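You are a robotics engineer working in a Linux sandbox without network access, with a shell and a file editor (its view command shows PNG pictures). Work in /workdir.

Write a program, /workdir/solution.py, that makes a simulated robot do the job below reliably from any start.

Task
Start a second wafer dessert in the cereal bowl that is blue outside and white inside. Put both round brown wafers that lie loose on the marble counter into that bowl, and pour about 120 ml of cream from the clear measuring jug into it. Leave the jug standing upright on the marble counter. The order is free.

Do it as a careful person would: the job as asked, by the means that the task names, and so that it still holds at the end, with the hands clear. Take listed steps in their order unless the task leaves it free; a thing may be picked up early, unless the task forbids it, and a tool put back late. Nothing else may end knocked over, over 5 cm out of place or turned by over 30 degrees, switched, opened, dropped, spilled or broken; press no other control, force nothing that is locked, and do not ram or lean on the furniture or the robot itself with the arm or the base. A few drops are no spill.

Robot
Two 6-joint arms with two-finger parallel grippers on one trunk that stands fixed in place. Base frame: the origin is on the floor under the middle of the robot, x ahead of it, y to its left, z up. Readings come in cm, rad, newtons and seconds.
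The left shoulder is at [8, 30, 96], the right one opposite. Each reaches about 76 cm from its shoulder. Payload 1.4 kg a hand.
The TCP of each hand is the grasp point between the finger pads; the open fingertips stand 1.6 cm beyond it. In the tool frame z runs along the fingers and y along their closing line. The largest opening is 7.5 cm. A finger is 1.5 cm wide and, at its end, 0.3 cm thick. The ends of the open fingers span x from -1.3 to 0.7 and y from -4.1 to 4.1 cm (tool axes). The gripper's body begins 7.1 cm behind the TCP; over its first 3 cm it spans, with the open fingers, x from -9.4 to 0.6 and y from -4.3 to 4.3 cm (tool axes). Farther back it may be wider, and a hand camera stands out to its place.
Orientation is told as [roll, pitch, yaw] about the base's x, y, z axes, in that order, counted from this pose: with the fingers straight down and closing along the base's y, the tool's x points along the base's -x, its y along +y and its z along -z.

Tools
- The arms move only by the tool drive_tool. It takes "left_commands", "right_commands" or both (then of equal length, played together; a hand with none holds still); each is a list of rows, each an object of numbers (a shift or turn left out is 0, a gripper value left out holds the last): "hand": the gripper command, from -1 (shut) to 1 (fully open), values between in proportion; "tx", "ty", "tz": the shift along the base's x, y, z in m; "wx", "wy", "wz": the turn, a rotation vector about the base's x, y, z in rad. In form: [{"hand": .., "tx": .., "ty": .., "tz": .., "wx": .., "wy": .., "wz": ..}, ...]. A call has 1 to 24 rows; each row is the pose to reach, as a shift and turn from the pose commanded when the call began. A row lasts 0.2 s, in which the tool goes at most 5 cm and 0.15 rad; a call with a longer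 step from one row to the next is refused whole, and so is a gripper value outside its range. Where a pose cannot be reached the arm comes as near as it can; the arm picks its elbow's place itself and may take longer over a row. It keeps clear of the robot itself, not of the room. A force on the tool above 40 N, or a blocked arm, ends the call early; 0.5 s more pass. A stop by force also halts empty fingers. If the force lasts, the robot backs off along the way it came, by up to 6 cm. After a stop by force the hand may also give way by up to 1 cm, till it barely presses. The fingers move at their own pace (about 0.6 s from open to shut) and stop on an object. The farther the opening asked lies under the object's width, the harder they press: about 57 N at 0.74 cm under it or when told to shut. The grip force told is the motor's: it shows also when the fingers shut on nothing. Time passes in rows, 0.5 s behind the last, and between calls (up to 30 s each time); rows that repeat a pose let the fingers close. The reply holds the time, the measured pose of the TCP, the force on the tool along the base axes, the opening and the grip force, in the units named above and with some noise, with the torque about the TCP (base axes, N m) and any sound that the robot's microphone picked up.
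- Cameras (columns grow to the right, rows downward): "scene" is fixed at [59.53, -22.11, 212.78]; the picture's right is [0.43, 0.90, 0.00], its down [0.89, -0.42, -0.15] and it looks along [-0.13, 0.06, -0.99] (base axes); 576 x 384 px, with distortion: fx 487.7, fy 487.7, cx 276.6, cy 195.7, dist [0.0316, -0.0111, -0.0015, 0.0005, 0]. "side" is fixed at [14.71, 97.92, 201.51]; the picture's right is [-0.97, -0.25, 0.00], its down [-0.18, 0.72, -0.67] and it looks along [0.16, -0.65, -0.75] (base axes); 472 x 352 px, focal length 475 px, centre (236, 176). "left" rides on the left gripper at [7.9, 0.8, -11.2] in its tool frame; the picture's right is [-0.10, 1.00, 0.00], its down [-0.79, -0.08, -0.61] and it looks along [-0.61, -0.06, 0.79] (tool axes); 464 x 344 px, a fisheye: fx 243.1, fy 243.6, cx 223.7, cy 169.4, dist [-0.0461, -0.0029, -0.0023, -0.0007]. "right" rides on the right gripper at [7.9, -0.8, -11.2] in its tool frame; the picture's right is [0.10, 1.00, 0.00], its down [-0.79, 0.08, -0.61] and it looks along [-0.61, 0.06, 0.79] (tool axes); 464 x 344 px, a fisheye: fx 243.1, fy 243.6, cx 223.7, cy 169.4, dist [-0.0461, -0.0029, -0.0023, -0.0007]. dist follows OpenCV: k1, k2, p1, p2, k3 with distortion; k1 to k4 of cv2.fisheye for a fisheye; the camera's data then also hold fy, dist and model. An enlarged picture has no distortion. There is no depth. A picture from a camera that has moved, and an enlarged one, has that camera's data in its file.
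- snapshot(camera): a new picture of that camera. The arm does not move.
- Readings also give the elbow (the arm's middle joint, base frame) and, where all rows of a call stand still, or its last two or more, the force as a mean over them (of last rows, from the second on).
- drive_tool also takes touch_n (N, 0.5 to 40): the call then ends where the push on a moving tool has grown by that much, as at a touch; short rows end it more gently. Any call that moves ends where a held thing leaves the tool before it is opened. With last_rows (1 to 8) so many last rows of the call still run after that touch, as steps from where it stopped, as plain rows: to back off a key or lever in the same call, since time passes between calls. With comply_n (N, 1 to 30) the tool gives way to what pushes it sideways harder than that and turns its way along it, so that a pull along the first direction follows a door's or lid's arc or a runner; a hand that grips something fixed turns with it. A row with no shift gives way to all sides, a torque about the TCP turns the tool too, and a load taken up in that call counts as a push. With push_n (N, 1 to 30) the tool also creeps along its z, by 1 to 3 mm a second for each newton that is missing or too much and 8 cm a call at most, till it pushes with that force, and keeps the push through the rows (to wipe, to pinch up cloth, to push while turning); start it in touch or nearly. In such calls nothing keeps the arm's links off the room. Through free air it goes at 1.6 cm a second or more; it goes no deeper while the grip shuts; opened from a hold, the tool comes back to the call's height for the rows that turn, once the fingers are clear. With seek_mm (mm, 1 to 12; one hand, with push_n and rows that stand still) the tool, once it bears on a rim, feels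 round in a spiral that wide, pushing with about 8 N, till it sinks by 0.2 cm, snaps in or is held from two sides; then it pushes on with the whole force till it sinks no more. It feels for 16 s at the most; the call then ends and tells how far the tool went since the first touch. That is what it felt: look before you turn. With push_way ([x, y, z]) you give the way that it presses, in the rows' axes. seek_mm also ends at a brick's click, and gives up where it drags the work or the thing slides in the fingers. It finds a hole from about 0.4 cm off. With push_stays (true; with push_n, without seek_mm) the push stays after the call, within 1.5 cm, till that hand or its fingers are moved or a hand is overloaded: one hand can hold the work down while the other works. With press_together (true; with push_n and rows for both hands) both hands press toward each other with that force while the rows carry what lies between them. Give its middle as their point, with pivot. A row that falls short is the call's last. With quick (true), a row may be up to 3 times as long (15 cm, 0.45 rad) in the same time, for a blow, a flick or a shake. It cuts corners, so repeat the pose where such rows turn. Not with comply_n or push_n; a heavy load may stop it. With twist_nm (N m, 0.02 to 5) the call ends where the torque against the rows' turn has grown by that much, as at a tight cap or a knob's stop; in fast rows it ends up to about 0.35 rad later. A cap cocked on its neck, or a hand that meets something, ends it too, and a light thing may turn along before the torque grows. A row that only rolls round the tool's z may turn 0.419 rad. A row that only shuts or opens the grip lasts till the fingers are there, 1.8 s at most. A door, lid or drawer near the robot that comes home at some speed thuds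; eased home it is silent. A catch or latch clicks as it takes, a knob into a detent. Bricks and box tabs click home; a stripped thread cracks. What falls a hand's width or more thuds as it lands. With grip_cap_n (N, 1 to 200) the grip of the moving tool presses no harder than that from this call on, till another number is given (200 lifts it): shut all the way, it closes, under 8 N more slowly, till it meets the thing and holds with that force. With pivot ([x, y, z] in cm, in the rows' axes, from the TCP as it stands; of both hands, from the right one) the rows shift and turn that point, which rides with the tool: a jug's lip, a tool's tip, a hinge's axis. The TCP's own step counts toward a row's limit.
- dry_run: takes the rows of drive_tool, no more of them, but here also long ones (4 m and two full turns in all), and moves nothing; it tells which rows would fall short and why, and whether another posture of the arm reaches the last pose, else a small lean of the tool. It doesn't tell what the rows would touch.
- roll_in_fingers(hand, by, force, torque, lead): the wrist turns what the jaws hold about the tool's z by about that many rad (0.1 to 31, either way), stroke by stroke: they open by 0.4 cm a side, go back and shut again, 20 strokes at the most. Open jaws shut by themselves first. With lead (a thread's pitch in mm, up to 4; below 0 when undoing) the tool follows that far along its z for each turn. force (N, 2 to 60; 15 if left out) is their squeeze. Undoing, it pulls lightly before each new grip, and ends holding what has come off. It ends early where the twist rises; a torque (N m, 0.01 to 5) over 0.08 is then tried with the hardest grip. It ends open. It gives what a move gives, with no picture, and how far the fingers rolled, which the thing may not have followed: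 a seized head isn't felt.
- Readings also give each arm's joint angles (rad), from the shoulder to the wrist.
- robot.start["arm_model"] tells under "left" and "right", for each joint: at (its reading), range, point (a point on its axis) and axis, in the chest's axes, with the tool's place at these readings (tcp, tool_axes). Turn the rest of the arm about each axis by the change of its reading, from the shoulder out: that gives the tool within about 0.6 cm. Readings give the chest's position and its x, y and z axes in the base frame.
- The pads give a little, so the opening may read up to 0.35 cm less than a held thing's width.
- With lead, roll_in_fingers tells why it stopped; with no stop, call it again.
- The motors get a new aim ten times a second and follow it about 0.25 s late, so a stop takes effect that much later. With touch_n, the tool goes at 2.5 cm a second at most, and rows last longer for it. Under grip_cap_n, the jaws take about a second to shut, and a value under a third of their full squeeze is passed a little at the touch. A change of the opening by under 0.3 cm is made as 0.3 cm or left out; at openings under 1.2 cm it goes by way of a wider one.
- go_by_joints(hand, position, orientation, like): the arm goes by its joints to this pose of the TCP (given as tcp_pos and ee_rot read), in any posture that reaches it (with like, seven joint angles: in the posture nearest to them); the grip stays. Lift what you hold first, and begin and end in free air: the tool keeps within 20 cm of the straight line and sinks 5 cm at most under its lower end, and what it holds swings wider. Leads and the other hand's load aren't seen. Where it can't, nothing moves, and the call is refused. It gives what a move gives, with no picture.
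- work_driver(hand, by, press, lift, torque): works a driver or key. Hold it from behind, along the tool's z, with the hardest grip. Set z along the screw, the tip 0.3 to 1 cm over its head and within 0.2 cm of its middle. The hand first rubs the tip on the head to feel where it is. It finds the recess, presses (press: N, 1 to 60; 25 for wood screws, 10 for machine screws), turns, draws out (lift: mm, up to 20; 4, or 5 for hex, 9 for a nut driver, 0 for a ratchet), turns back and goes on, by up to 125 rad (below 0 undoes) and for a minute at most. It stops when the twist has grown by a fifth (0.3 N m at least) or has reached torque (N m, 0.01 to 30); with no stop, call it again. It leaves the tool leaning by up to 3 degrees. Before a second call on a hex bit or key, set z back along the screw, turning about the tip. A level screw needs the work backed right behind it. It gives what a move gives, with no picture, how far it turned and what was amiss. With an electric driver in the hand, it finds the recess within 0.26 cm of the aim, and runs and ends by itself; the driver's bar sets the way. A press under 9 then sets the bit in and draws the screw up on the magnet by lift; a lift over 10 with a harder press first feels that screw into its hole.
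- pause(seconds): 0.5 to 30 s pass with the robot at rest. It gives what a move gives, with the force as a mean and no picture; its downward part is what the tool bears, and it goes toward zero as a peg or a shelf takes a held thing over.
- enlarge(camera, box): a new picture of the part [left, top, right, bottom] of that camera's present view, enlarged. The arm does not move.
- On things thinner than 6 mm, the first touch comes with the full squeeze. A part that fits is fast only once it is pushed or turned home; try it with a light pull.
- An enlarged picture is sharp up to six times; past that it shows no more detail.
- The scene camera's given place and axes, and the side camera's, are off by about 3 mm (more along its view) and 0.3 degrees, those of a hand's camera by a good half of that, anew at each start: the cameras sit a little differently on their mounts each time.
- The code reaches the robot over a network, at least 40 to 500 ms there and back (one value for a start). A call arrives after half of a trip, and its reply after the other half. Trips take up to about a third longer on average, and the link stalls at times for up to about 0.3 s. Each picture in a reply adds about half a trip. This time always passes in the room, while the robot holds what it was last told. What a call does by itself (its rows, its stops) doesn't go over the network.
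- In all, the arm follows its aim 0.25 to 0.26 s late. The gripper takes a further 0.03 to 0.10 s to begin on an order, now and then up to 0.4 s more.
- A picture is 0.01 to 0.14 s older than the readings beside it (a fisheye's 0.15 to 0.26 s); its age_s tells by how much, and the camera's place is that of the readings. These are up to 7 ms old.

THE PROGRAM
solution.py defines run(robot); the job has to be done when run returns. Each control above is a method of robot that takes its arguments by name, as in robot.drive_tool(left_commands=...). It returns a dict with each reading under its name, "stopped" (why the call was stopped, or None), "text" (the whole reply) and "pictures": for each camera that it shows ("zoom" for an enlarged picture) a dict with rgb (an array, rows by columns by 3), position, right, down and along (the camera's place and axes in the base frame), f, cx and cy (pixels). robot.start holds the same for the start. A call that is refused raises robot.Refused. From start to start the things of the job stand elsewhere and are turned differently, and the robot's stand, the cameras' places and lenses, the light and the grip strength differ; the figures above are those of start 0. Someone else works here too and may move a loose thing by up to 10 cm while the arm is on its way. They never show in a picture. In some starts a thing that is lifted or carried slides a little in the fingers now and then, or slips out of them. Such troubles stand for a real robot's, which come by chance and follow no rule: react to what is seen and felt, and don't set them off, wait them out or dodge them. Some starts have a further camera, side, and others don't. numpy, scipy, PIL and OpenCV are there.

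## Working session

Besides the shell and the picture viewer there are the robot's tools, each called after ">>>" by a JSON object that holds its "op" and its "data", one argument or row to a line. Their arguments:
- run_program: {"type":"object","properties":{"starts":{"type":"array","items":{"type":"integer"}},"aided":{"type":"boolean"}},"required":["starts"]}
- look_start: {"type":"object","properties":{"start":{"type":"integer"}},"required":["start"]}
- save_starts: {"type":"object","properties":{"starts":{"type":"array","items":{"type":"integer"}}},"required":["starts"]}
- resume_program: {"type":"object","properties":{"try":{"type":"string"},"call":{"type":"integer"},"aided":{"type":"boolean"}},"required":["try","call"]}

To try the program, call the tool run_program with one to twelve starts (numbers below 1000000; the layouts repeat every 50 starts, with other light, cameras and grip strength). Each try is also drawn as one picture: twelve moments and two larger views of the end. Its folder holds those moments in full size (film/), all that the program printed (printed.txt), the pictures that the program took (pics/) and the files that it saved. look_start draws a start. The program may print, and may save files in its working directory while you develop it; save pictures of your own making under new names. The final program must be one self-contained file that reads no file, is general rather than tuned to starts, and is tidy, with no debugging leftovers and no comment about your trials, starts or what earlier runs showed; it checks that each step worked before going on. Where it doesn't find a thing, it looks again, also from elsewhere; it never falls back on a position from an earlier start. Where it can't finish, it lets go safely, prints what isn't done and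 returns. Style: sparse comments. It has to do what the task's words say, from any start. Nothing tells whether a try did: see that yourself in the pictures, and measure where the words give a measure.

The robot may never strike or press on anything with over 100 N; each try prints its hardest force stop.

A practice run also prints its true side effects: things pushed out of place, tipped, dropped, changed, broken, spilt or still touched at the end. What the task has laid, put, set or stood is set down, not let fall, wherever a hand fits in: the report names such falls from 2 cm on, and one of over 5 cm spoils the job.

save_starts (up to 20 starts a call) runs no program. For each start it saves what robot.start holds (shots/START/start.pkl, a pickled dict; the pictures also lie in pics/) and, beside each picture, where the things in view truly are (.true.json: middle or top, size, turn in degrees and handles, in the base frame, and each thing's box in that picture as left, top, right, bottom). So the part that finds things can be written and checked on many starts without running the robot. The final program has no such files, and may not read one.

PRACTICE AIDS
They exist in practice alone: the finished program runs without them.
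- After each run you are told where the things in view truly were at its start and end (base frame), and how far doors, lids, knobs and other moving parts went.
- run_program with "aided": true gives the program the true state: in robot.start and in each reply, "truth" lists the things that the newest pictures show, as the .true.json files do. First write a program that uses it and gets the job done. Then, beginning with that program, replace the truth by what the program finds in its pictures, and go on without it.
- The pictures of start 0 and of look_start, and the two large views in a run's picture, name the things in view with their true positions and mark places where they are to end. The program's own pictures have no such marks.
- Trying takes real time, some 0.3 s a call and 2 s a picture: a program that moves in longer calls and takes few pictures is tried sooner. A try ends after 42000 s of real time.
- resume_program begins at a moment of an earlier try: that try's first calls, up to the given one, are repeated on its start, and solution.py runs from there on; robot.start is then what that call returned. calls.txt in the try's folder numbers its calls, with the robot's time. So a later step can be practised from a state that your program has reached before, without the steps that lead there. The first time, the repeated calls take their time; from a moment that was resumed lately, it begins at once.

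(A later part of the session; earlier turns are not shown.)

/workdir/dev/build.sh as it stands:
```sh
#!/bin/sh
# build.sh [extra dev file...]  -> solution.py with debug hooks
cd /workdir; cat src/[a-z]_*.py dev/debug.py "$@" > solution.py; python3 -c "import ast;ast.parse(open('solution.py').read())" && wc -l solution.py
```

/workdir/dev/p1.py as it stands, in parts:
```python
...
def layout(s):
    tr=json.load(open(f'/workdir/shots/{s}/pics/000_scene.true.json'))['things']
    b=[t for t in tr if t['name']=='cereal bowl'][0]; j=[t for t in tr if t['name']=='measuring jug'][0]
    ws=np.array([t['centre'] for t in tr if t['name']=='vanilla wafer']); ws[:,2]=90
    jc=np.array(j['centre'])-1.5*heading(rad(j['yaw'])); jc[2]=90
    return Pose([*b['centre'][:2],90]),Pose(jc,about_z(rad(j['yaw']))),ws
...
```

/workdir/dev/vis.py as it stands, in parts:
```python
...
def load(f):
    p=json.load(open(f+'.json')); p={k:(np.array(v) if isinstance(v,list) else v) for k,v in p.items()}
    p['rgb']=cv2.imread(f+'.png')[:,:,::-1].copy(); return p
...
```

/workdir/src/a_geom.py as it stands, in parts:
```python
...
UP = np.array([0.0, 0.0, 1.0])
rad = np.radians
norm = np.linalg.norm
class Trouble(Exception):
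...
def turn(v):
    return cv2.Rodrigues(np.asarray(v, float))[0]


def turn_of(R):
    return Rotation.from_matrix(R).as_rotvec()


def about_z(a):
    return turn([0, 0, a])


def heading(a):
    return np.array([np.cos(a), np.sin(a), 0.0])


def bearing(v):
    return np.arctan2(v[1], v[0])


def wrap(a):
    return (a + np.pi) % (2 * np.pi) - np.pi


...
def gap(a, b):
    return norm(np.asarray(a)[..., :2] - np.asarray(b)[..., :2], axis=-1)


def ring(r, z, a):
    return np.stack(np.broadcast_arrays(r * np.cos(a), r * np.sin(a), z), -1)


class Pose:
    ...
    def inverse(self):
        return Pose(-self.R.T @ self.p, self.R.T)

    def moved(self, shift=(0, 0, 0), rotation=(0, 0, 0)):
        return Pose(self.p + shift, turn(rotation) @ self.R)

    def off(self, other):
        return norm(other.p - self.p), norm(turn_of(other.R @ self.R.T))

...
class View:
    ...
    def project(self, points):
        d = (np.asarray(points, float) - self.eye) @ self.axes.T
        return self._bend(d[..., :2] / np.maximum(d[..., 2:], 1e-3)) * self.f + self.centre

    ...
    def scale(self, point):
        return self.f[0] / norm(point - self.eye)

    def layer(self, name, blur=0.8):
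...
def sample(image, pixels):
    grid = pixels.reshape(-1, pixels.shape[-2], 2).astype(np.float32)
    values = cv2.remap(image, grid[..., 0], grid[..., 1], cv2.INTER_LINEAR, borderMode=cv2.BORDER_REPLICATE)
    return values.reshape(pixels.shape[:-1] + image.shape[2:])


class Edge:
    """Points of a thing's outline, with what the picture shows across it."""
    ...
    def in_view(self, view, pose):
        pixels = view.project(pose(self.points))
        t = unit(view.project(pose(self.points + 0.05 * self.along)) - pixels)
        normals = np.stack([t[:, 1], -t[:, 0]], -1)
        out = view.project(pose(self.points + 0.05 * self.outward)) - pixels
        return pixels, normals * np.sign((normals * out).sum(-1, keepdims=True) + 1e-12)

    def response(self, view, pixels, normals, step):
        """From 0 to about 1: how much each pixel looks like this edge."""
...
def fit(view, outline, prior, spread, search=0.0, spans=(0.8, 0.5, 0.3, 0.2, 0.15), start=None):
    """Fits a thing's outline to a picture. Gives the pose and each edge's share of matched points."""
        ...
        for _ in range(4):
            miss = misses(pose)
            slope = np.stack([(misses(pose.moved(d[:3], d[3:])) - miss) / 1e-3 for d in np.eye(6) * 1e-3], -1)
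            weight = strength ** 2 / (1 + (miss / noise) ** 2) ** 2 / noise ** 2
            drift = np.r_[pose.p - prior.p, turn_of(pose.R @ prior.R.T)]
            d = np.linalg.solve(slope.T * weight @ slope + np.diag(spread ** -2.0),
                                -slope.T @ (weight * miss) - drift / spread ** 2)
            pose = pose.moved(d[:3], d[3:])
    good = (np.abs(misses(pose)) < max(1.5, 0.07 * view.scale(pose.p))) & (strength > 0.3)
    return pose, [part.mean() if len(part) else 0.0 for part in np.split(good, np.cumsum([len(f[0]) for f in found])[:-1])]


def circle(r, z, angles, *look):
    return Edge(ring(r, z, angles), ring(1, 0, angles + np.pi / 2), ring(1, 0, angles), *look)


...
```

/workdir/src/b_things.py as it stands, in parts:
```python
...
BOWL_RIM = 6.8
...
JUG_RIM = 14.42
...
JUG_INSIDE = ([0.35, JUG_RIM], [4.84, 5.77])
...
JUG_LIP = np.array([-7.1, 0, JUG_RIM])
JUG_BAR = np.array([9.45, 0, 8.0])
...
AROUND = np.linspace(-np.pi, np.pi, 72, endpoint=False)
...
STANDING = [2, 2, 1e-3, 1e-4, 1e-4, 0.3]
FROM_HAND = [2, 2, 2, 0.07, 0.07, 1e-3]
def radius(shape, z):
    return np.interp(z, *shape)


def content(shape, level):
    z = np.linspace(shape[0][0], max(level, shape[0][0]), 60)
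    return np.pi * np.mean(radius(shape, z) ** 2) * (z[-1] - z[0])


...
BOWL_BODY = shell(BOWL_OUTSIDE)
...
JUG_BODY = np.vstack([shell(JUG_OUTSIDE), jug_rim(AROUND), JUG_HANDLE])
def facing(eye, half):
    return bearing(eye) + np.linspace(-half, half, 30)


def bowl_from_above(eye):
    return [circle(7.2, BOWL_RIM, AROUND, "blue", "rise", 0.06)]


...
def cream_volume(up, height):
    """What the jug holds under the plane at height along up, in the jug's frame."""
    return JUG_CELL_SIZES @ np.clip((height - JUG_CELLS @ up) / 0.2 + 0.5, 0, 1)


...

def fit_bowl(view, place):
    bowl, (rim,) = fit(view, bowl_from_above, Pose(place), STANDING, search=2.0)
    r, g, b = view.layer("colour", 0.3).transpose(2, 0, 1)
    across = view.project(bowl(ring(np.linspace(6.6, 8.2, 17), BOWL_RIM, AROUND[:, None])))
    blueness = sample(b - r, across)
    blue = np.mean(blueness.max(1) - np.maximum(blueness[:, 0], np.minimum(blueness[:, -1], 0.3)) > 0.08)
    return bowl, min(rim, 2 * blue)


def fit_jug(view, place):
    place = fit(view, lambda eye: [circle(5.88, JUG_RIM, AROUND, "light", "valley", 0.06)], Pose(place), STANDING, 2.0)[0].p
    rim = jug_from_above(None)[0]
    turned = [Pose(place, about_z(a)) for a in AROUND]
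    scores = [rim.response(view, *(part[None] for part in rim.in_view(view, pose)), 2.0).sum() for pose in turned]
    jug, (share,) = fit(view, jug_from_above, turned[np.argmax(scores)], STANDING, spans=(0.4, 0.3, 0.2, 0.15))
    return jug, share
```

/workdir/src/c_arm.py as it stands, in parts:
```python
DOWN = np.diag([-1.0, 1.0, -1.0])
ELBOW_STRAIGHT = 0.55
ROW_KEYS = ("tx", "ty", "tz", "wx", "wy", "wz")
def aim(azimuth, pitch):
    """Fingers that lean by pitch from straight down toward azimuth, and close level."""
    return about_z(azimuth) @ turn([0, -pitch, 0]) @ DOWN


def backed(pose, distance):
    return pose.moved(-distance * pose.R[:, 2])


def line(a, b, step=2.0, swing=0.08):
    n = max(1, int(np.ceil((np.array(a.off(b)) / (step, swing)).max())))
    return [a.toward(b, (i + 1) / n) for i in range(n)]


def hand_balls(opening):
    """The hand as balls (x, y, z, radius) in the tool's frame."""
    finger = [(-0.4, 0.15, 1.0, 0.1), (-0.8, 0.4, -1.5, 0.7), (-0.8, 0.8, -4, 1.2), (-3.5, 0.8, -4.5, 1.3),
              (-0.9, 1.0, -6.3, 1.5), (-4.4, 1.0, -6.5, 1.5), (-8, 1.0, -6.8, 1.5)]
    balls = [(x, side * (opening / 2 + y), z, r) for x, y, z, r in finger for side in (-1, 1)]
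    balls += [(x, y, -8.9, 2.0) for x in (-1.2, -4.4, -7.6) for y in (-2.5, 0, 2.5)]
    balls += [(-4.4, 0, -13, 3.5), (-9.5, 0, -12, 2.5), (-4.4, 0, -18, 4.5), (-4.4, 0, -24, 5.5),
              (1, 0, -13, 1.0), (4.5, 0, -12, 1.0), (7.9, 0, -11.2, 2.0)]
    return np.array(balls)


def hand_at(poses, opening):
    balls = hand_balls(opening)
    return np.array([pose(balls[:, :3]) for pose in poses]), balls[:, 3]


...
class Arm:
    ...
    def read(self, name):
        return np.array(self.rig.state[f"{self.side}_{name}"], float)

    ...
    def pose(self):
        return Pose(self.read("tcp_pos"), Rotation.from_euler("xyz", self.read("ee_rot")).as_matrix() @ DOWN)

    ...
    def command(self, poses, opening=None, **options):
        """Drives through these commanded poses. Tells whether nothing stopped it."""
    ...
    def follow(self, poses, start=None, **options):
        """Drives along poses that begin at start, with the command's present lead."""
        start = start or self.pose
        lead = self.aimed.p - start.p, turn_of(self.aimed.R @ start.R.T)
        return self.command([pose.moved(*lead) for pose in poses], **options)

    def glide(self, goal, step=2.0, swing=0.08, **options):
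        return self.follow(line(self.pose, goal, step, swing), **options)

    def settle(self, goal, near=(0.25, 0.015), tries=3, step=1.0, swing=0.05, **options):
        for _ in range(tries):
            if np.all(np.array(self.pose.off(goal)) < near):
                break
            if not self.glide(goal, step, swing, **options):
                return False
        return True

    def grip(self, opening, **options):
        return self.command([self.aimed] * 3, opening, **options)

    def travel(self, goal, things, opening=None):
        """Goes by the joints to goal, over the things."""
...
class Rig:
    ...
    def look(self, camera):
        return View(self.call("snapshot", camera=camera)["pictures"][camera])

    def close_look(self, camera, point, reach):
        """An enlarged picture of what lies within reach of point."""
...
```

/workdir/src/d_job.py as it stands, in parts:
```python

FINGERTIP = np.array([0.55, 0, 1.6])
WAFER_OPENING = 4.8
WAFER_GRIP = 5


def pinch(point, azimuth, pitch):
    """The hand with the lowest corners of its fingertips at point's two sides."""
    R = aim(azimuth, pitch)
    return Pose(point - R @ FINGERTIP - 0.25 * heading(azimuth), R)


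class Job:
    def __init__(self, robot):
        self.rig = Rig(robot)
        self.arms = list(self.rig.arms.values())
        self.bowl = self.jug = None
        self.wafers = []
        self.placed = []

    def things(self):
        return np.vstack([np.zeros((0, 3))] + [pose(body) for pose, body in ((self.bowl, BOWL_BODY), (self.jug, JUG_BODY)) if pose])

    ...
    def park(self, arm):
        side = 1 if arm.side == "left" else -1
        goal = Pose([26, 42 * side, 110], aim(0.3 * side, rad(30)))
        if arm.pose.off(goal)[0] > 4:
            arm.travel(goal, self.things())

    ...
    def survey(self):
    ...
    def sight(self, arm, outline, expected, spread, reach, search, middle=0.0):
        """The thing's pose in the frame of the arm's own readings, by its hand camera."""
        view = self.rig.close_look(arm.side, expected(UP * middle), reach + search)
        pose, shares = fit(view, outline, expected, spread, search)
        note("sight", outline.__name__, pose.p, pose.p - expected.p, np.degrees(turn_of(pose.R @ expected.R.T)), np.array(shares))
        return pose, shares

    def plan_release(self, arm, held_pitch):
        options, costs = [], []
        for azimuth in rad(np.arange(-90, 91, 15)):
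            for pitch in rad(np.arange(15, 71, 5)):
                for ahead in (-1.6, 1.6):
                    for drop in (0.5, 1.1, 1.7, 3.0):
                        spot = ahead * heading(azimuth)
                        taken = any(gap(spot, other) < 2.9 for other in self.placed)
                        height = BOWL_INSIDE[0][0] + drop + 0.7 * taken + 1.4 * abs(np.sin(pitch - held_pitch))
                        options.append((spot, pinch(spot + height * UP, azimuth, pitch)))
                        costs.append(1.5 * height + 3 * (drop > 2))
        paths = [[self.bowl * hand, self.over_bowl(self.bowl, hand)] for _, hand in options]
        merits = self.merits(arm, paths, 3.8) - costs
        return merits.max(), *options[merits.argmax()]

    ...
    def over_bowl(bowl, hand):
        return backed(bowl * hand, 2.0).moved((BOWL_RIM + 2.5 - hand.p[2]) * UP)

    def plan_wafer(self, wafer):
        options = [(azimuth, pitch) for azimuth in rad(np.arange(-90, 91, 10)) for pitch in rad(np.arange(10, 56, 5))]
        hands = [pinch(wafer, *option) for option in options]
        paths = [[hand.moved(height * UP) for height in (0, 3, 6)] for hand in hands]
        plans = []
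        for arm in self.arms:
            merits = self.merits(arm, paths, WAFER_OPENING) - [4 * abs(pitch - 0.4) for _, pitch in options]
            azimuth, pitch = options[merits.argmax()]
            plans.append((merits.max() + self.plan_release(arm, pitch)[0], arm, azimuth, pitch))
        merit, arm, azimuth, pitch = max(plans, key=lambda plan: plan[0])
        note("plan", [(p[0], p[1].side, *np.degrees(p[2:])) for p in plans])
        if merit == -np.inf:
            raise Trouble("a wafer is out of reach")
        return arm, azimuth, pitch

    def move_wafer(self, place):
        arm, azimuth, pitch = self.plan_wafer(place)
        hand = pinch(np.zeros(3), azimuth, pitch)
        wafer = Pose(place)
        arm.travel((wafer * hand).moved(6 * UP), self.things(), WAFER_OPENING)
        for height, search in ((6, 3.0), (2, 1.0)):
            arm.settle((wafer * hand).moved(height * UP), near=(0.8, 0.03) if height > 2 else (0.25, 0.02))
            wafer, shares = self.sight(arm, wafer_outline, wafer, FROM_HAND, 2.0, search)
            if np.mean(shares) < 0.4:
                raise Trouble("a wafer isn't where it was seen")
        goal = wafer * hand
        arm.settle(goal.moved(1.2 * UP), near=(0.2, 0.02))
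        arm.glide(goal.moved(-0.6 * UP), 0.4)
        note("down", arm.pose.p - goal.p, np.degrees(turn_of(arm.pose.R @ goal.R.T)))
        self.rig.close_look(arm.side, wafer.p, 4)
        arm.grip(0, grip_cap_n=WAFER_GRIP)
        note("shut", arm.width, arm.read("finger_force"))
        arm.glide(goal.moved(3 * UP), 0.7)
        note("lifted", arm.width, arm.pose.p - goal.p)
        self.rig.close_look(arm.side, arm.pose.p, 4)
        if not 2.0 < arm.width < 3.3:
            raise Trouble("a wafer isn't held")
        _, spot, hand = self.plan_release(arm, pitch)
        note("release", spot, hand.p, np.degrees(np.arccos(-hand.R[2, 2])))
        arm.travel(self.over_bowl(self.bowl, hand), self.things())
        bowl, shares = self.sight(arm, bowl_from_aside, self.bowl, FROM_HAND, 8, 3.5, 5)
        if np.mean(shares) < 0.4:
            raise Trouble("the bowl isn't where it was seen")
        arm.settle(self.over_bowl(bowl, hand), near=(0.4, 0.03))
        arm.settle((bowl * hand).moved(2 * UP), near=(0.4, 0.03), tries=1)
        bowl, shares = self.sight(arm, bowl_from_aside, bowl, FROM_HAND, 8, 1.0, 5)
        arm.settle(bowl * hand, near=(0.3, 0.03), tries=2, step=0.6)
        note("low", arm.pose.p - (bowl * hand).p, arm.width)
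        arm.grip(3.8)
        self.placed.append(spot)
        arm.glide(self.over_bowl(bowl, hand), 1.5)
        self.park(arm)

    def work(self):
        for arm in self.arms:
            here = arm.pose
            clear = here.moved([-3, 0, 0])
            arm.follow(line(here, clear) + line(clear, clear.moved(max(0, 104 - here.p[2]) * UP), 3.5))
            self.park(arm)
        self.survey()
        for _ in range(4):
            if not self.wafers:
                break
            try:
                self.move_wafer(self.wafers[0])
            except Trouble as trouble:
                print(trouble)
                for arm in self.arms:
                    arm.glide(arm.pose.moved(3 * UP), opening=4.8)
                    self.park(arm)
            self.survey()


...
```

```bash
cd /workdir; python3 - <<'E'
s=open('src/b_things.py').read()
s=s.replace('circle(7.2, BOWL_RIM, AROUND, "blue", "rise", 0.06)','circle(7.33, BOWL_RIM, AROUND, "blue", "rise", 0.06)')
old=s[s.index("def fit_bowl"):s.index("def fit_jug")]
new='''def fit_bowl(view, place):
    bowl, (rim,) = fit(view, bowl_from_above, Pose(place), STANDING, search=2.0)
    across = sample(view.layer("blue", 0.3), view.project(bowl(ring(np.arange(6.8, 8.2, 0.05), BOWL_RIM, AROUND[:, None]))))
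    blue = np.mean(across.max(1) - np.maximum(across[:, 0], np.minimum(across[:, -1], 0.3)) > 0.08)
    return bowl, min(rim, 2 * blue)


'''
s=s.replace(old,new)
s+='''

def standing_volume(view, jug):
    """The cream in the upright jug, by the height of its edge on the wall."""
    levels, near = np.arange(0.8, 12.5, 0.02), facing(jug.inverse()(view.eye), 1.0)
    scores = []
    for z in levels:
        edge = Edge(ring(radius(JUG_INSIDE, z), z, near), ring(1, 0, near + np.pi / 2), ring(0, 1, near), "light", "rise", 0.15)
        scores.append(edge.response(view, *(part[None] for part in edge.in_view(view, jug)), 1.5).mean())
    scores = ndimage.gaussian_filter1d(scores, 1.5)
    return content(JUG_INSIDE, levels[scores.argmax()]), scores.max()


def tipped(azimuth, tilt):
    return about_z(azimuth + np.pi) @ turn([0, -tilt, 0])


def brimming_tilt(volume):
    """The tilt at which the jug holds just that much."""
    tilts = rad(np.arange(88, 10, -4))
    return np.interp(volume, [cream_volume(up, JUG_LIP @ up) for up in (tipped(0, a)[2] for a in tilts)], tilts)
'''
open('src/b_things.py','w').write(s)
s=open('src/a_geom.py').read()
s=s.replace("max(1.5, 0.07 * view.scale(pose.p))","max(1.5, 0.1 * view.scale(pose.p))")
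open('src/a_geom.py','w').write(s)

s=open('src/d_job.py').read()
s=s.replace("return Pose(point - R @ FINGERTIP - 0.25 * heading(azimuth), R)","return Pose(point - R @ FINGERTIP + 0.1 * heading(azimuth), R)")
s=s.replace("FINGERTIP = np.array([0.55, 0, 1.6])","FINGERTIP = np.array([0.6, 0, 1.6])")
s=s.replace("for ahead in (-1.6, 1.6):","for ahead in (-1.6, 1.6, 2.6):")
s=s.replace("for drop in (0.5, 1.1, 1.7, 3.0):","for drop in (0.4, 0.9, 1.4, 2.0, 3.0):")
s=s.replace("""BOWL_INSIDE[0][0] + drop + 0.7 * taken + 1.4 * abs(np.sin(pitch - held_pitch))
""","""BOWL_INSIDE[0][0] + max(drop, 0.8 * taken + 0.3, 1.4 * abs(np.sin(pitch - held_pitch)) + 0.2)
""")
s=s.replace("costs.append(1.5 * height + 3 * (drop > 2))","costs.append(1.5 * height + 2 * (drop > 1.5) + taken)")
s=s.replace("return backed(bowl * hand, 2.0).moved((BOWL_RIM + 2.5 - hand.p[2]) * UP)","""back = backed(hand, 4.0)
        return bowl * back.moved((BOWL_RIM + 3.2 - back.p[2]) * UP)""")
s=s.replace("[4 * abs(pitch - 0.4) for","[4 * abs(pitch - 0.3) for")
old=s[s.index("        goal = wafer * hand\n"):s.index("        arm.grip(0, grip_cap_n")]
new='''        for _ in range(3):
            goal = wafer * hand
            arm.settle(goal.moved(1.0 * UP), near=(0.2, 0.02))
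            arm.glide(goal.moved(-0.7 * UP), 0.4)
            note("down", arm.pose.p - goal.p, np.degrees(turn_of(arm.pose.R @ goal.R.T)))
            level = wafer.moved((arm.pose(FINGERTIP) - wafer.p)[2] * UP)
            wafer, _ = self.sight(arm, wafer_outline, level, [2, 2, 0.01, 0.03, 0.03, 1e-3], 2.0, 0.8)
            miss = (wafer * hand).p - arm.pose.p
            note("miss", miss @ heading(azimuth), miss @ heading(azimuth + np.pi / 2))
            if abs(miss @ heading(azimuth)) < 0.25 and norm(miss) < 0.6:
                break
'''
s=s.replace(old,new)
old=s[s.index("        arm.settle(self.over_bowl(bowl, hand), near"):s.index('        note("low"')]
new='''        arm.settle(self.over_bowl(bowl, hand), near=(0.4, 0.03))
        bowl, shares = self.sight(arm, bowl_from_aside, bowl, FROM_HAND, 8, 1.0, 5)
        arm.settle((bowl * hand).moved(1.5 * UP), near=(0.3, 0.03), tries=2)
        arm.settle(bowl * hand, near=(0.3, 0.03), tries=2, step=0.5)
'''
s=s.replace(old,new)
s=s.replace("""        arm.glide(self.over_bowl(bowl, hand), 1.5)
""","""        arm.follow(line(arm.pose, arm.pose.moved(2 * UP), 1.0) + line(arm.pose.moved(2 * UP), self.over_bowl(bowl, hand)))
""")
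jug='''    def plan_pour(self):
        """The arm, grasp and spout azimuth for the pour, and where the jug has to stand for that grasp."""
        bowl, plans = self.bowl(BOWL_BODY), []
        azimuths = rad(np.arange(20, 116, 5))
        stands = [Pose(self.jug.p + [0, shift, 0], about_z(self.jug.yaw + rad(by)))
                  for shift in (0, 4, 8, -4) for by in range(-180, 180, 10)]
        stands = [jug for jug in stands if np.sin(jug.yaw) < 0.3 and apart(jug(JUG_BODY), bowl) > min(2, apart(self.jug(JUG_BODY), bowl) - 0.1)]
        moves = [self.jug.off(jug) for jug in stands]
        effort = np.array([1.5 * (shift + by > 0.01) + 0.15 * shift + 0.4 * by for shift, by in moves])
        for arm in self.arms:
            for pitch in rad([62, 70, 77]):
                hand = by_handle(pitch)
                paths = [[pouring(self.bowl.p, azimuth, rad(tilt)) * hand for tilt in (0, 25, 45, 60, 78)] for azimuth in azimuths]
                pours = self.merits(arm, paths, 1.0, bowl) - 0.5 * np.abs(azimuths - rad(85))
                paths = [[jug * hand, jug * backed(hand, 5), jug * before_handle(hand), (jug * hand).moved(4 * UP)] for jug in stands]
                picks = self.merits(arm, paths, BAR_OPENING, bowl) - effort
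                plans.append((pours.max() + picks.max() - pitch, arm, hand, azimuths[pours.argmax()], stands[picks.argmax()]))
        note("pour plans", [(p[0], p[1].side, np.degrees(p[3]), np.degrees(p[4].yaw), p[4].p[1] - self.jug.p[1]) for p in plans])
        merit, *plan = max(plans, key=lambda plan: plan[0])
        if merit == -np.inf:
            raise Trouble("no hand can pour from the jug into the bowl")
        return plan

    def plan_stroke(self, goal):
        """A pinch on the jug's rim, and the jug's poses while the hand turns it toward goal."""
        bowl, short = self.bowl(BOWL_BODY), wrap(goal.yaw - self.jug.yaw)
        hands = [by_rim(rad(side * a), way, rad(pitch)) for a in range(45, 136, 15) for side in (1, -1)
                 for way in (1, -1) for pitch in range(15, 61, 9)]
        plans = []
        for by in (short, short - np.copysign(2 * np.pi, short)):
            shares = np.linspace(0, 1, 2 + int(abs(by) / rad(15)))
            jugs = [self.jug.moved((goal.p - self.jug.p) * share, UP * by * share) for share in shares]
            if min(apart(jug(JUG_BODY), bowl) for jug in jugs) < min(1.5, apart(self.jug(JUG_BODY), bowl) - 0.1):
                continue
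            paths = [[jug * hand, jug * backed(hand, 6)] for hand in hands for jug in jugs]
            depth = np.array([hand_at(path[:1], RIM_OPENING)[0][..., 0].max() for path in paths]) - self.jug.p[0]
            for arm in self.arms:
                merits = self.merits(arm, paths, RIM_OPENING, bowl) - np.where(depth > 10, np.inf, 0.1 * np.maximum(depth - 4, 0))
                merits = np.minimum.accumulate(merits.reshape(len(hands), -1), axis=1)
                merits += 5 * shares - abs(by) + 1.5 * (shares == 1)
                i, j = np.unravel_index(merits[:, 1:].argmax(), merits[:, 1:].shape)
                plans.append((merits[i, j + 1], arm, hands[i], jugs[:j + 2]))
        note("strokes", [(p[0], p[1].side, p[2].p, np.degrees(np.arccos(-p[2].R[2, 2])), np.degrees(p[3][-1].yaw)) for p in plans])
        if not plans or max(plan[0] for plan in plans) == -np.inf:
            raise Trouble("the jug can't be turned")
        return max(plans, key=lambda plan: plan[0])[1:]

    def swivel(self, goal):
        """Turns the jug on the counter by its rim."""
        arm, hand, jugs = self.plan_stroke(goal)
        arm.travel(self.jug * backed(hand, 6), self.things(), RIM_OPENING)
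        arm.settle(self.jug * backed(hand, 6), near=(0.8, 0.03))
        jug, shares = self.sight(arm, jug_from_above, self.jug, FROM_HAND, 8, 3.0, 12)
        if shares[0] < 0.3:
            raise Trouble("the jug isn't where it was seen")
        arm.settle(jug * backed(hand, 3.5), near=(0.3, 0.03), tries=2)
        arm.settle(jug * hand, near=(0.3, 0.03), tries=2)
        self.rig.look(arm.side)
        lead = arm.lead
        arm.grip(0, grip_cap_n=RIM_GRIP)
        note("rim", arm.width, arm.read("finger_force"))
        held = self.jug.inverse() * arm.pose
        way = [pose for a, b in zip(jugs, jugs[1:]) for pose in line(a * held, b * held, 0.7, 0.07)]
        for i in range(0, len(way), 8):
            arm.follow(way[i:i + 8])
            note("stroke", arm.pose.p - way[i:i + 8][-1].p, np.degrees(turn_of(arm.pose.R @ way[i:i + 8][-1].R.T)), arm.lead)
        arm.command(line(arm.aimed, arm.pose.moved(*lead), 0.5, 0.04))
        arm.grip(RIM_OPENING)
        self.jug = jugs[-1]
        arm.glide(backed(arm.pose, 6), 1.5)
        self.park(arm)

    def take_jug(self, arm, hand):
        jug = self.jug
        arm.travel(jug * before_handle(hand), self.things(), BAR_OPENING)
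        for stand, search in ((before_handle(hand), 3.0), (backed(hand, 5.5), 1.0)):
            arm.settle(jug * stand, near=(0.3 * search, 0.03))
            jug, shares = self.sight(arm, jug_from_aside, jug, [2, 2, 2, 0.07, 0.07, 0.04], 8, search, 7)
            if np.mean(shares[:3]) < 0.4:
                raise Trouble("the jug isn't where it was seen")
        arm.settle(jug * backed(hand, 4.5), near=(0.25, 0.03))
        arm.settle(jug * hand, near=(0.3, 0.03), tries=2, step=0.7)
        offset = arm.pose.p + jug.R[2] * 0 + level_turn(jug) @ (jug.p - arm.pose.p) - self.jug.p
        lead = arm.lead
        arm.grip(0, grip_cap_n=200)
        note("bar", arm.width, arm.read("finger_force"), "offset", offset)
        if not 0.6 < arm.width < 1.4:
            raise Trouble("the jug's handle isn't held")
        view = self.rig.close_look(arm.side, jug(7 * UP), 9)
        jug, shares = fit(view, jug_from_aside, arm.pose * hand.inverse(), [1, 1, 1, 0.07, 0.07, 0.03], 1.0)
        volume, sure = standing_volume(view, jug)
        note("held", (jug.inverse() * arm.pose).p, np.array(shares), "volume", volume, sure)
        return jug, offset, lead, volume

    def pour(self, arm, hand, azimuth):
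        seen, offset, lead, volume = self.take_jug(arm, hand)
        home = arm.pose
        stand = Pose(home.p + level_turn(seen) @ (seen.p - home.p), level_turn(seen) @ seen.R)
        held = stand.inverse() * home
        bowl = self.bowl.p + offset
        bowl[2] = stand.p[2]
        for rise in (1, 2, 2.5, 2.5, 2.5):
            arm.glide(home.moved(rise * UP), 0.7, 0.03)
            note("lift", arm.pose.p - home.p, np.degrees(turn_of(arm.pose.R @ home.R.T)), arm.width, arm.lead)
        onset = brimming_tilt(volume)
        note("onset", np.degrees(onset), np.degrees(brimming_tilt(volume - 120)))
        ready = pouring(bowl, azimuth, 0)
        carry = round_bowl(bowl, stand.moved(2.5 * UP), ready)
        tilts = np.linspace(0, onset - rad(8), 25)
        tip = [pouring(bowl, azimuth, tilt) for tilt in tilts]
        for way in (carry, tip):
            for i in range(0, len(way), 6):
                arm.follow([pose for a, b in zip([arm.pose] + [j * held for j in way[i:i + 6]], way[i:i + 6]) for pose in line(a, b * held, 1.0, 0.04)])
                note("way", arm.pose.p - (way[i:i + 6][-1] * held).p, arm.width, arm.lead)
        tilt = tilts[-1]
        arm.settle(pouring(bowl, azimuth, tilt) * held, tries=1, step=0.5, swing=0.02)
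        while True:
            jug = arm.pose * held.inverse()
            self.rig.close_look(arm.side, jug([-1, 0, 6]), 8)
            self.rig.close_look("scene", self.bowl.p + 4 * UP, 8)
            note("tilt", np.degrees(tilt), np.degrees(jug.lean), jug(JUG_LIP) - bowl, "K", held.p, turn_of(held.R).tolist())
            if tilt > brimming_tilt(volume - 120) + rad(4):
                break
            a, b = (pouring(bowl, azimuth, t) * held for t in (tilt, tilt + rad(1.5)))
            arm.follow(line(a, b, 0.2, 0.01), a)
            tilt += rad(1.5)
        for way in ([pouring(bowl, azimuth, t) for t in np.linspace(tilt, 0, 25)], carry[::-1]):
            for i in range(0, len(way), 6):
                arm.follow([pose for a, b in zip([arm.pose] + [j * held for j in way[i:i + 6]], way[i:i + 6]) for pose in line(a, b * held, 1.0, 0.05)])
        for rise in (1.2, 0.2):
            arm.glide(home.moved(rise * UP), 0.5, 0.03)
        arm.command(line(arm.aimed, home.moved(*lead), 0.4, 0.02))
        note("down", arm.pose.p - home.p, np.degrees(turn_of(arm.pose.R @ home.R.T)))
        view = self.rig.close_look(arm.side, seen(7 * UP), 9)
        jug, shares = fit(view, jug_from_aside, arm.pose * (home.inverse() * seen), [1, 1, 1, 0.07, 0.07, 0.03], 1.0)
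        left, sure = standing_volume(view, jug)
        note("poured", volume - left, sure, np.array(shares))
        arm.grip(BAR_OPENING)
        arm.glide(backed(arm.pose, 9), 1.0)
        self.park(arm)
        self.rig.close_look("scene", self.bowl.p + 4 * UP, 8)

    def work(self):'''
s=s.replace("    def work(self):",jug)
s=s.replace("""            self.survey()


def run""","""            self.survey()
        for _ in range(4):
            arm, hand, azimuth, stand = self.plan_pour()
            if max(stand.off(self.jug)) < 0.01:
                return self.pour(arm, hand, azimuth)
            self.swivel(stand)
            self.jug = None
            self.survey()


def run""")
s=s.replace("class Job:",'''def by_handle(pitch):
    """The hand in the jug's frame, with the handle's bar between its fingers."""
    return backed(Pose(JUG_BAR + [0, 0, 0.6], aim(np.pi / 2, pitch)), -1.0)


def before_handle(hand):
    return backed(hand, 8.5).moved(1.5 * UP)


def by_rim(a, way, pitch):
    """The hand in the jug's frame, with the wall between its fingers."""
    return Pose(ring(5.8, JUG_RIM - 1.2, a), aim(a + way * np.pi / 2, pitch))


def apart(points, others):
    return cKDTree(others).query(points)[0].min()


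def level_turn(pose):
    """The small turn that stands pose upright."""
    return turn(np.cross(pose.R[:, 2], UP))


def pouring(bowl, azimuth, tilt):
    """The jug's pose at this tilt, low and clear of the counter and of the bowl."""
    short = np.interp(tilt, rad([0, 32]), [9.5, 3.0])
    over_rim = BOWL_RIM + (7.45 - short + 0.85 / np.cos(tilt)) / np.tan(tilt + 0.066)
    over_counter = 2.5 + JUG_RIM * np.cos(tilt) - 2.1 * np.sin(tilt)
    R = tipped(azimuth, tilt)
    return Pose(bowl - short * heading(azimuth) + max(over_rim, over_counter, BOWL_RIM + 2.4) * UP - R @ JUG_LIP, R)


def round_bowl(bowl, a, b):
    """Upright poses from a to b that keep their distance from the bowl."""
    swing, by = wrap(bearing(b.p - bowl) - bearing(a.p - bowl)), wrap(b.yaw - a.yaw)
    poses = []
    for share in np.linspace(0, 1, 2 + int(max(norm(b.p - a.p) / 1.5, abs(by) / 0.06))):
        p = bowl + heading(bearing(a.p - bowl) + swing * share) * (gap(a.p, bowl) * (1 - share) + gap(b.p, bowl) * share)
        poses.append(Pose([*p[:2], a.p[2] + (b.p[2] - a.p[2]) * share], about_z(a.yaw + by * share)))
    return poses


class Job:''')
s=s.replace("WAFER_GRIP = 5\n","WAFER_GRIP = 5\nRIM_OPENING = 4.5\nRIM_GRIP = 25\nBAR_OPENING = 3.2\n")
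open('src/d_job.py','w').write(s)
E
dev/build.sh; cat > dev/p3.py <<'E'
from p1 import *
exec(open('/workdir/src/d_job.py').read())
def note(*a): pass
class R0:
    def __init__(s,n): s.start=pickle.load(open(f'/workdir/shots/{n}/start.pkl','rb'))
if __name__=='__main__':
  for s in range(40):
    j=Job(R0(s)); j.bowl,j.jug,ws=layout(s); t0=time.time(); o=f'{s} y{np.degrees(j.jug.yaw):.0f}: '
    try:
        for w in ws:
            arm,az,p=j.plan_wafer(w); m,spot,h=j.plan_release(arm,p); j.placed.append(spot)
            o+=f'{arm.side[0]} az{np.degrees(az):.0f} p{np.degrees(p):.0f}->{np.degrees(np.arccos(-h.R[2,2])):.0f} h{h(FINGERTIP)[2]-.75:.1f}; '
        for _ in range(4):
            arm,hand,az,st=j.plan_pour()
            if max(st.off(j.jug))<.01: o+=f'POUR {arm.side[0]} p{np.degrees(np.arccos(-hand.R[2,2])):.0f} b{np.degrees(az):.0f}'; break
            a,h,js=j.plan_stroke(st); o+=f'[{a.side[0]} p{np.degrees(np.arccos(-h.R[2,2])):.0f} {np.degrees(js[-1].yaw):.0f}/{np.degrees(st.yaw):.0f} dy{js[-1].p[1]-j.jug.p[1]:.0f}] '; j.jug=js[-1]
    except Trouble as e: o+=str(e)
    print(o,f'{time.time()-t0:.0f}s')
E
cd dev; python3 p3.py
```

```text
1029 solution.py
0 y6: l az-40 p25->45 h0.7; r az0 p25->55 h0.9; [r p51 -34/-34 dy0] POUR r p62 b90 5s
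1 y-8: r az40 p40->45 h0.4; r az30 p15->35 h0.7; [r p42 -38/-38 dy0] POUR r p62 b85 6s
2 y-95: l az-50 p15->25 h0.4; r az20 p15->45 h0.9; POUR r p62 b95 4s
3 y134: l az-10 p20->30 h0.4; r az0 p20->45 h0.8; [r p33 174/174 dy0] POUR l p62 b60 6s
4 y159: l az-30 p30->50 h0.7; l az-30 p35->55 h1.1; [r p42 179/179 dy4] POUR l p70 b65 6s
5 y158: l az-40 p20->25 h0.4; r az-20 p15->45 h0.9; [r p42 -152/-152 dy0] POUR r p62 b95 6s
6 y77: l az-20 p25->55 h0.9; l az-50 p30->55 h1.1; [r p60 118/-173 dy0] [r p51 178/178 dy0] POUR l p70 b60 8s
7 y28: l az-30 p25->55 h0.9; l az-30 p25->55 h1.1; [r p60 115/-172 dy4] [r p60 -175/-175 dy4] POUR l p70 b65 8s
8 y-22: l az-20 p30->45 h0.6; l az-60 p20->35 h0.6; [r p42 -42/-42 dy0] POUR r p62 b95 6s
9 y35: l az-20 p35->25 h0.4; r az80 p25->45 h0.7; [r p51 -35/-35 dy0] POUR r p62 b100 5s
10 y17: l az-20 p30->45 h0.6; l az-10 p20->35 h0.6; [l p60 -13/-13 dy0] POUR r p70 b90 6s
11 y148: l az-40 p25->45 h0.7; r az10 p25->50 h0.8; [r p51 -142/-142 dy0] POUR r p62 b90 6s
12 y89: l az-20 p15->45 h0.9; r az20 p20->55 h1.0; [r p60 179/-151 dy0] [r p51 -151/-151 dy0] POUR r p62 b90 7s
13 y-104: l az-40 p20->30 h0.4; r az60 p15->45 h0.9; POUR r p62 b90 4s
14 y-176: a wafer is out of reach 1s
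15 y-179: l az-50 p20->50 h0.9; r az-10 p20->50 h0.9; [r p42 -149/-149 dy0] POUR r p62 b85 6s
16 y47: l az-10 p40->60 h3.0; r az10 p30->65 h3.0; [r p60 -43/-43 dy0] POUR r p77 b95 6s
17 y146: l az-10 p25->45 h0.7; r az10 p20->35 h0.6; [r p60 -144/-144 dy0] POUR r p62 b90 6s
18 y-55: l az-20 p30->50 h0.7; l az-10 p35->50 h1.1; [r p60 -81/-145 dy1] [r p60 -151/-151 dy0] POUR l p70 b70 7s
19 y-174: l az-40 p20->45 h0.8; r az0 p20->50 h0.9; POUR l p62 b55 4s
20 y-81: l az-20 p20->45 h0.8; l az-40 p20->35 h0.6; POUR r p62 b90 4s
21 y-143: l az-10 p20->30 h0.4; l az10 p25->45 h0.7; POUR r p62 b95 4s
22 y-124: l az-40 p25->45 h0.7; r az-30 p15->25 h0.4; POUR r p62 b85 4s
23 y134: l az-20 p25->45 h0.7; r az10 p20->35 h0.6; [r p51 -136/-136 dy0] POUR r p62 b90 5s
24 y-9: l az-60 p20->45 h0.8; r az0 p20->50 h0.9; [r p51 -29/-29 dy0] POUR r p62 b90 5s
25 y39: l az-30 p20->45 h0.8; r az-10 p15->30 h0.6; [r p51 -41/-41 dy0] POUR r p62 b90 5s
26 y-102: l az-10 p25->45 h0.7; r az20 p15->30 h0.6; POUR r p62 b90 4s
27 y101: l az-40 p30->45 h0.6; r az0 p20->50 h0.9; [r p60 -149/-149 dy0] POUR r p62 b90 5s
28 y169: l az-30 p45->25 h0.7; r az70 p25->50 h0.8; [r p51 -161/-161 dy0] POUR l p62 b75 5s
29 y173: l az-10 p50->55 h0.9; l az-30 p35->55 h1.1; [r p51 -127/-127 dy0] POUR r p77 b100 5s
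30 y-71: l az-10 p20->45 h0.8; r az20 p15->50 h1.0; POUR r p62 b85 4s
31 y-113: l az-10 p35->45 h0.4; r az10 p20->45 h1.1; POUR r p62 b90 4s
32 y170: l az-20 p15->30 h0.6; l az-40 p20->45 h0.8; POUR l p77 b85 4s
33 y82: l az-30 p40->25 h0.6; r az0 p20->50 h0.9; [r p60 -19/-48 dy0] [r p42 -49/-49 dy0] POUR r p62 b100 7s
34 y138: l az-30 p30->30 h0.4; r az-20 p20->45 h0.8; [r p51 -152/-152 dy0] POUR r p62 b90 6s
35 y-118: l az-30 p25->45 h0.7; r az0 p20->30 h0.4; POUR r p62 b90 4s
36 y179: l az-10 p20->25 h0.4; r az50 p20->45 h0.8; [r p42 -151/-151 dy0] POUR r p62 b95 5s
37 y-23: l az-40 p20->45 h0.8; r az0 p20->50 h0.9; [r p42 -43/-43 dy0] POUR r p62 b85 5s
38 y82: l az-30 p30->45 h0.6; l az-20 p25->35 h0.4; [r p60 -25/-38 dy0] POUR r p70 b85 5s
39 y-25: l az-30 p30->55 h0.8; r az0 p25->55 h1.1; [r p51 -55/-55 dy0] POUR r p70 b90 5s
```

```bash
cd /workdir; python3 - <<'E'
s=open('src/d_job.py').read()
s=s.replace("def by_handle(pitch):",'''def above(hand, height):
    back = backed(hand, 0.7 * height)
    return back.moved((height + hand.p[2] - back.p[2]) * UP)


def by_handle(pitch):''')
s=s.replace("[[hand.moved(height * UP) for height in (0, 3, 6)] for hand in hands]","[[above(hand, height) for height in (0, 3, 6)] for hand in hands]")
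s=s.replace("arm.travel((wafer * hand).moved(6 * UP), self","arm.travel(wafer * above(hand, 6), self")
s=s.replace("arm.settle((wafer * hand).moved(height * UP), near","arm.settle(wafer * above(hand, height), near")
s=s.replace("arm.glide(goal.moved(3 * UP), 0.7)","arm.glide(above(goal, 3), 0.7)")
s=s.replace("rad(np.arange(10, 56, 5))]","rad(np.r_[10:46:5, 48, 51])]")
open('src/d_job.py','w').write(s)
s=open('src/c_arm.py').read()
s=s.replace("ELBOW_STRAIGHT = 0.55","ELBOW_STRAIGHT = 0.45").replace("(7.9, 0, -11.2, 2.0)","(7.9, 0, -11.2, 1.8)")
open('src/c_arm.py','w').write(s)
E
dev/build.sh; cd dev; sed -i 's/for s in range(40):/for s in map(int,sys.argv[1:]) if sys.argv[1:] else range(40):/' p3.py; python3 p3.py 14 16 29
```

```text
1034 solution.py
14 y-176: l az-10 p51->55 h0.4; l az-60 p35->55 h1.1; [r p51 -126/-126 dy0] POUR r p77 b95 5s
16 y47: l az-20 p35->60 h2.0; r az10 p25->55 h3.0; [r p60 -43/-43 dy0] POUR r p70 b105 5s
29 y173: l az-10 p45->55 h0.9; l az-40 p30->55 h1.1; [r p51 -137/-137 dy0] POUR r p70 b105 5s
```

>>> {"op": "run_program", "data": {
  "starts": [0],
  "aided": true
}}

```text
start 0: the program crashed; ended at 127 s after 85 calls; force stops 0; side effects: none; picture: runs/012_start0/film.png
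truly, at the start (base frame, cm): vanilla wafer middle [53.3, 18.3, 90.4], turned 111.0 degrees; cereal bowl middle [58.0, 2.9, 93.4], turned 103.0 degrees; vanilla wafer middle [45.1, -2.1, 90.4], turned -155.0 degrees; measuring jug middle [47.5, -22.9, 97.2], turned 6.0 degrees; counter front top [51.0, -5.0, 90.0], turned -90.0 degrees; right dish cupboard door middle [42.4, -31.9, 51.1], turned to 0.0 degrees (shut 0.0, open 108.0); top utensil unit drawer middle [62.3, 53.0, 78.0], slid to 0.0 (shut 0.0, open 47.5); kitchen scale tare button middle [59.8, 59.9, 91.9], slid to -0.0 (shut 0.0, open 0.2)
truly, at the end (base frame, cm): vanilla wafer middle [58.2, 0.8, 91.5], turned 74.0 degrees; cereal bowl middle [58.0, 2.9, 93.4], turned 103.0 degrees; vanilla wafer middle [59.7, 2.3, 91.2], turned -153.0 degrees; measuring jug middle [47.4, -23.6, 97.2], turned -31.0 degrees; counter front top [51.0, -5.0, 90.0], turned -90.0 degrees; stand mixer beater middle [77.0, -56.0, 103.1], turned to 0.0 degrees (shut 0.0, open 180.0); mixer bowl middle [77.0, -57.8, 101.6], turned -90.0 degrees; banana slice middle [78.5, -14.8, 93.7], turned 74.0 degrees; banana slice middle [81.6, -17.6, 93.9], turned -150.0 degrees; banana slice middle [79.7, -11.9, 93.4], turned -38.0 degrees; banana slice middle [81.6, -14.6, 93.1], turned 46.0 degrees; banana slice middle [84.7, -17.1, 93.2], turned 129.0 degrees; banana slice middle [81.7, -9.8, 93.1], turned -120.0 degrees; banana slice middle [87.7, -18.0, 93.4], turned -65.0 degrees; banana slice middle [89.6, -23.0, 92.4], turned -70.0 degrees; embossed plate middle [85.2, -12.4, 92.9], turned -78.0 degrees
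truly, parts that move: right dish cupboard door turns from 0 (shut) to 108 (open) degrees: 0 at the start, 0 to 0 on the way, 0 at the end; top utensil unit drawer slides from 0 (shut) to 475 (open) mm: 0 at the start, 0 to 0 on the way, 0 at the end; kitchen scale tare button slides from 0 (shut) to 2 (open) mm: -0 at the start, -0 to -0 on the way, -0 at the end; left dish cupboard door turns from 0 (shut) to 108 (open) degrees: 0 at the start, 0 to 0 on the way, 0 at the end; stand mixer beater turns from 0 (shut) to 180 (open) degrees: 0 at the start, 0 to 0 on the way, 0 at the end
     TRUE vanilla wafer [59.20 2.30 95.20] yaw 60.00 tilt 25
#63 t87       TRUE vanilla wafer [59.60 2.00 94.10] yaw 60.00 tilt 25
#63 t87       TRUE vanilla wafer [59.70 2.30 91.20] yaw -153.00 tilt 0
#64 t88       TRUE vanilla wafer [59.60 1.90 92.70] yaw 60.00 tilt 25
#65 t89       TRUE vanilla wafer [59.50 1.90 92.30] yaw 60.00 tilt 23
#65 t89 low [ 0.09 -0.06 -0.09] 2.18
#66 t90       TRUE vanilla wafer [58.20 0.80 91.50] yaw 74.00 tilt 15
#69 t97 wafers []
#69 t97 pour plans [[6.21 left 60.00 175.66 0.00] [6.26 left 65.00 -144.34 0.00] [5.34 left 70.00 -134.34 0.00] [7.30 right 90.00 -34.34 0.00] [7.20 right 85.00 -34.34 0.00] [6.10 right 85.00 -44.34 0.00]]
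#69 t97 strokes [[4.70 left [ 2.9   5.02 13.22] 60.00 -7.68] [10.90 right [ 1.5  -5.6  13.22] 51.00 -34.34] [-1.73 left [ 4.1   4.1  13.22] 60.00 20.20] [0.90 right [ 4.1   4.1  13.22] 60.00 107.48]]
#71 t103 sight jug_from_above [ 46.53 -23.52  90.21] [-0.16 -0.53  0.21] [-1.77 -1.02  0.  ] [0.6]
#75 t109 rim 0.68 45.4
#76 t112       TRUE measuring jug [47.20 -23.10 97.40] yaw -16.00 tilt 2
#76 t112 stroke [0.13 0.45 0.35] [ 1.21 -0.1   1.78] [[ 0.03 -0.73 -0.21] [-0.04  0.01 -0.03]]
#77 t113       TRUE measuring jug [47.50 -23.50 97.30] yaw -31.00 tilt 1
#77 t113 stroke [0.25 0.22 0.29] [ 0.93 -1.6  -0.07] [[-0.23 -0.95 -0.5 ] [-0.05  0.04 -0.03]]
#83 t121 locate fit_jug [ 46.87 -22.77  90.  ] -30.73 0.95
#83 t121 wafers []
#83 t121 pour plans [[6.49 left 60.00 -160.73 0.00] [6.54 left 65.00 -140.73 0.00] [5.62 left 70.00 -130.73 0.00] [9.07 right 90.00 -30.73 0.00] [8.93 right 85.00 -30.73 0.00] [7.16 right 85.00 -30.73 0.00]]
#85 t126 sight jug_from_aside [ 46.26 -23.39  88.61] [-0.61 -0.62 -1.39] [-3.2  -0.32  0.96] [0.   0.03 0.95 0.59 0.25]
Traceback (most recent call last):
  File "solution.py", line 1003, in run
    Job(robot).work()
    ~~~~~~~~~~~~~~~^^
  File "solution.py", line 996, in work
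    return self.pour(arm, hand, azimuth)
           ~~~~~~~~~^^^^^^^^^^^^^^^^^^^^
  File "solution.py", line 928, in pour
    seen, offset, lead, volume = self.take_jug(arm, hand)
                                 ~~~~~~~~~~~~~^^^^^^^^^^^
  File "solution.py", line 912, in take_jug
    raise Trouble("the jug isn't where it was seen")
<run_path>.Trouble: the jug isn't where it was seen
```

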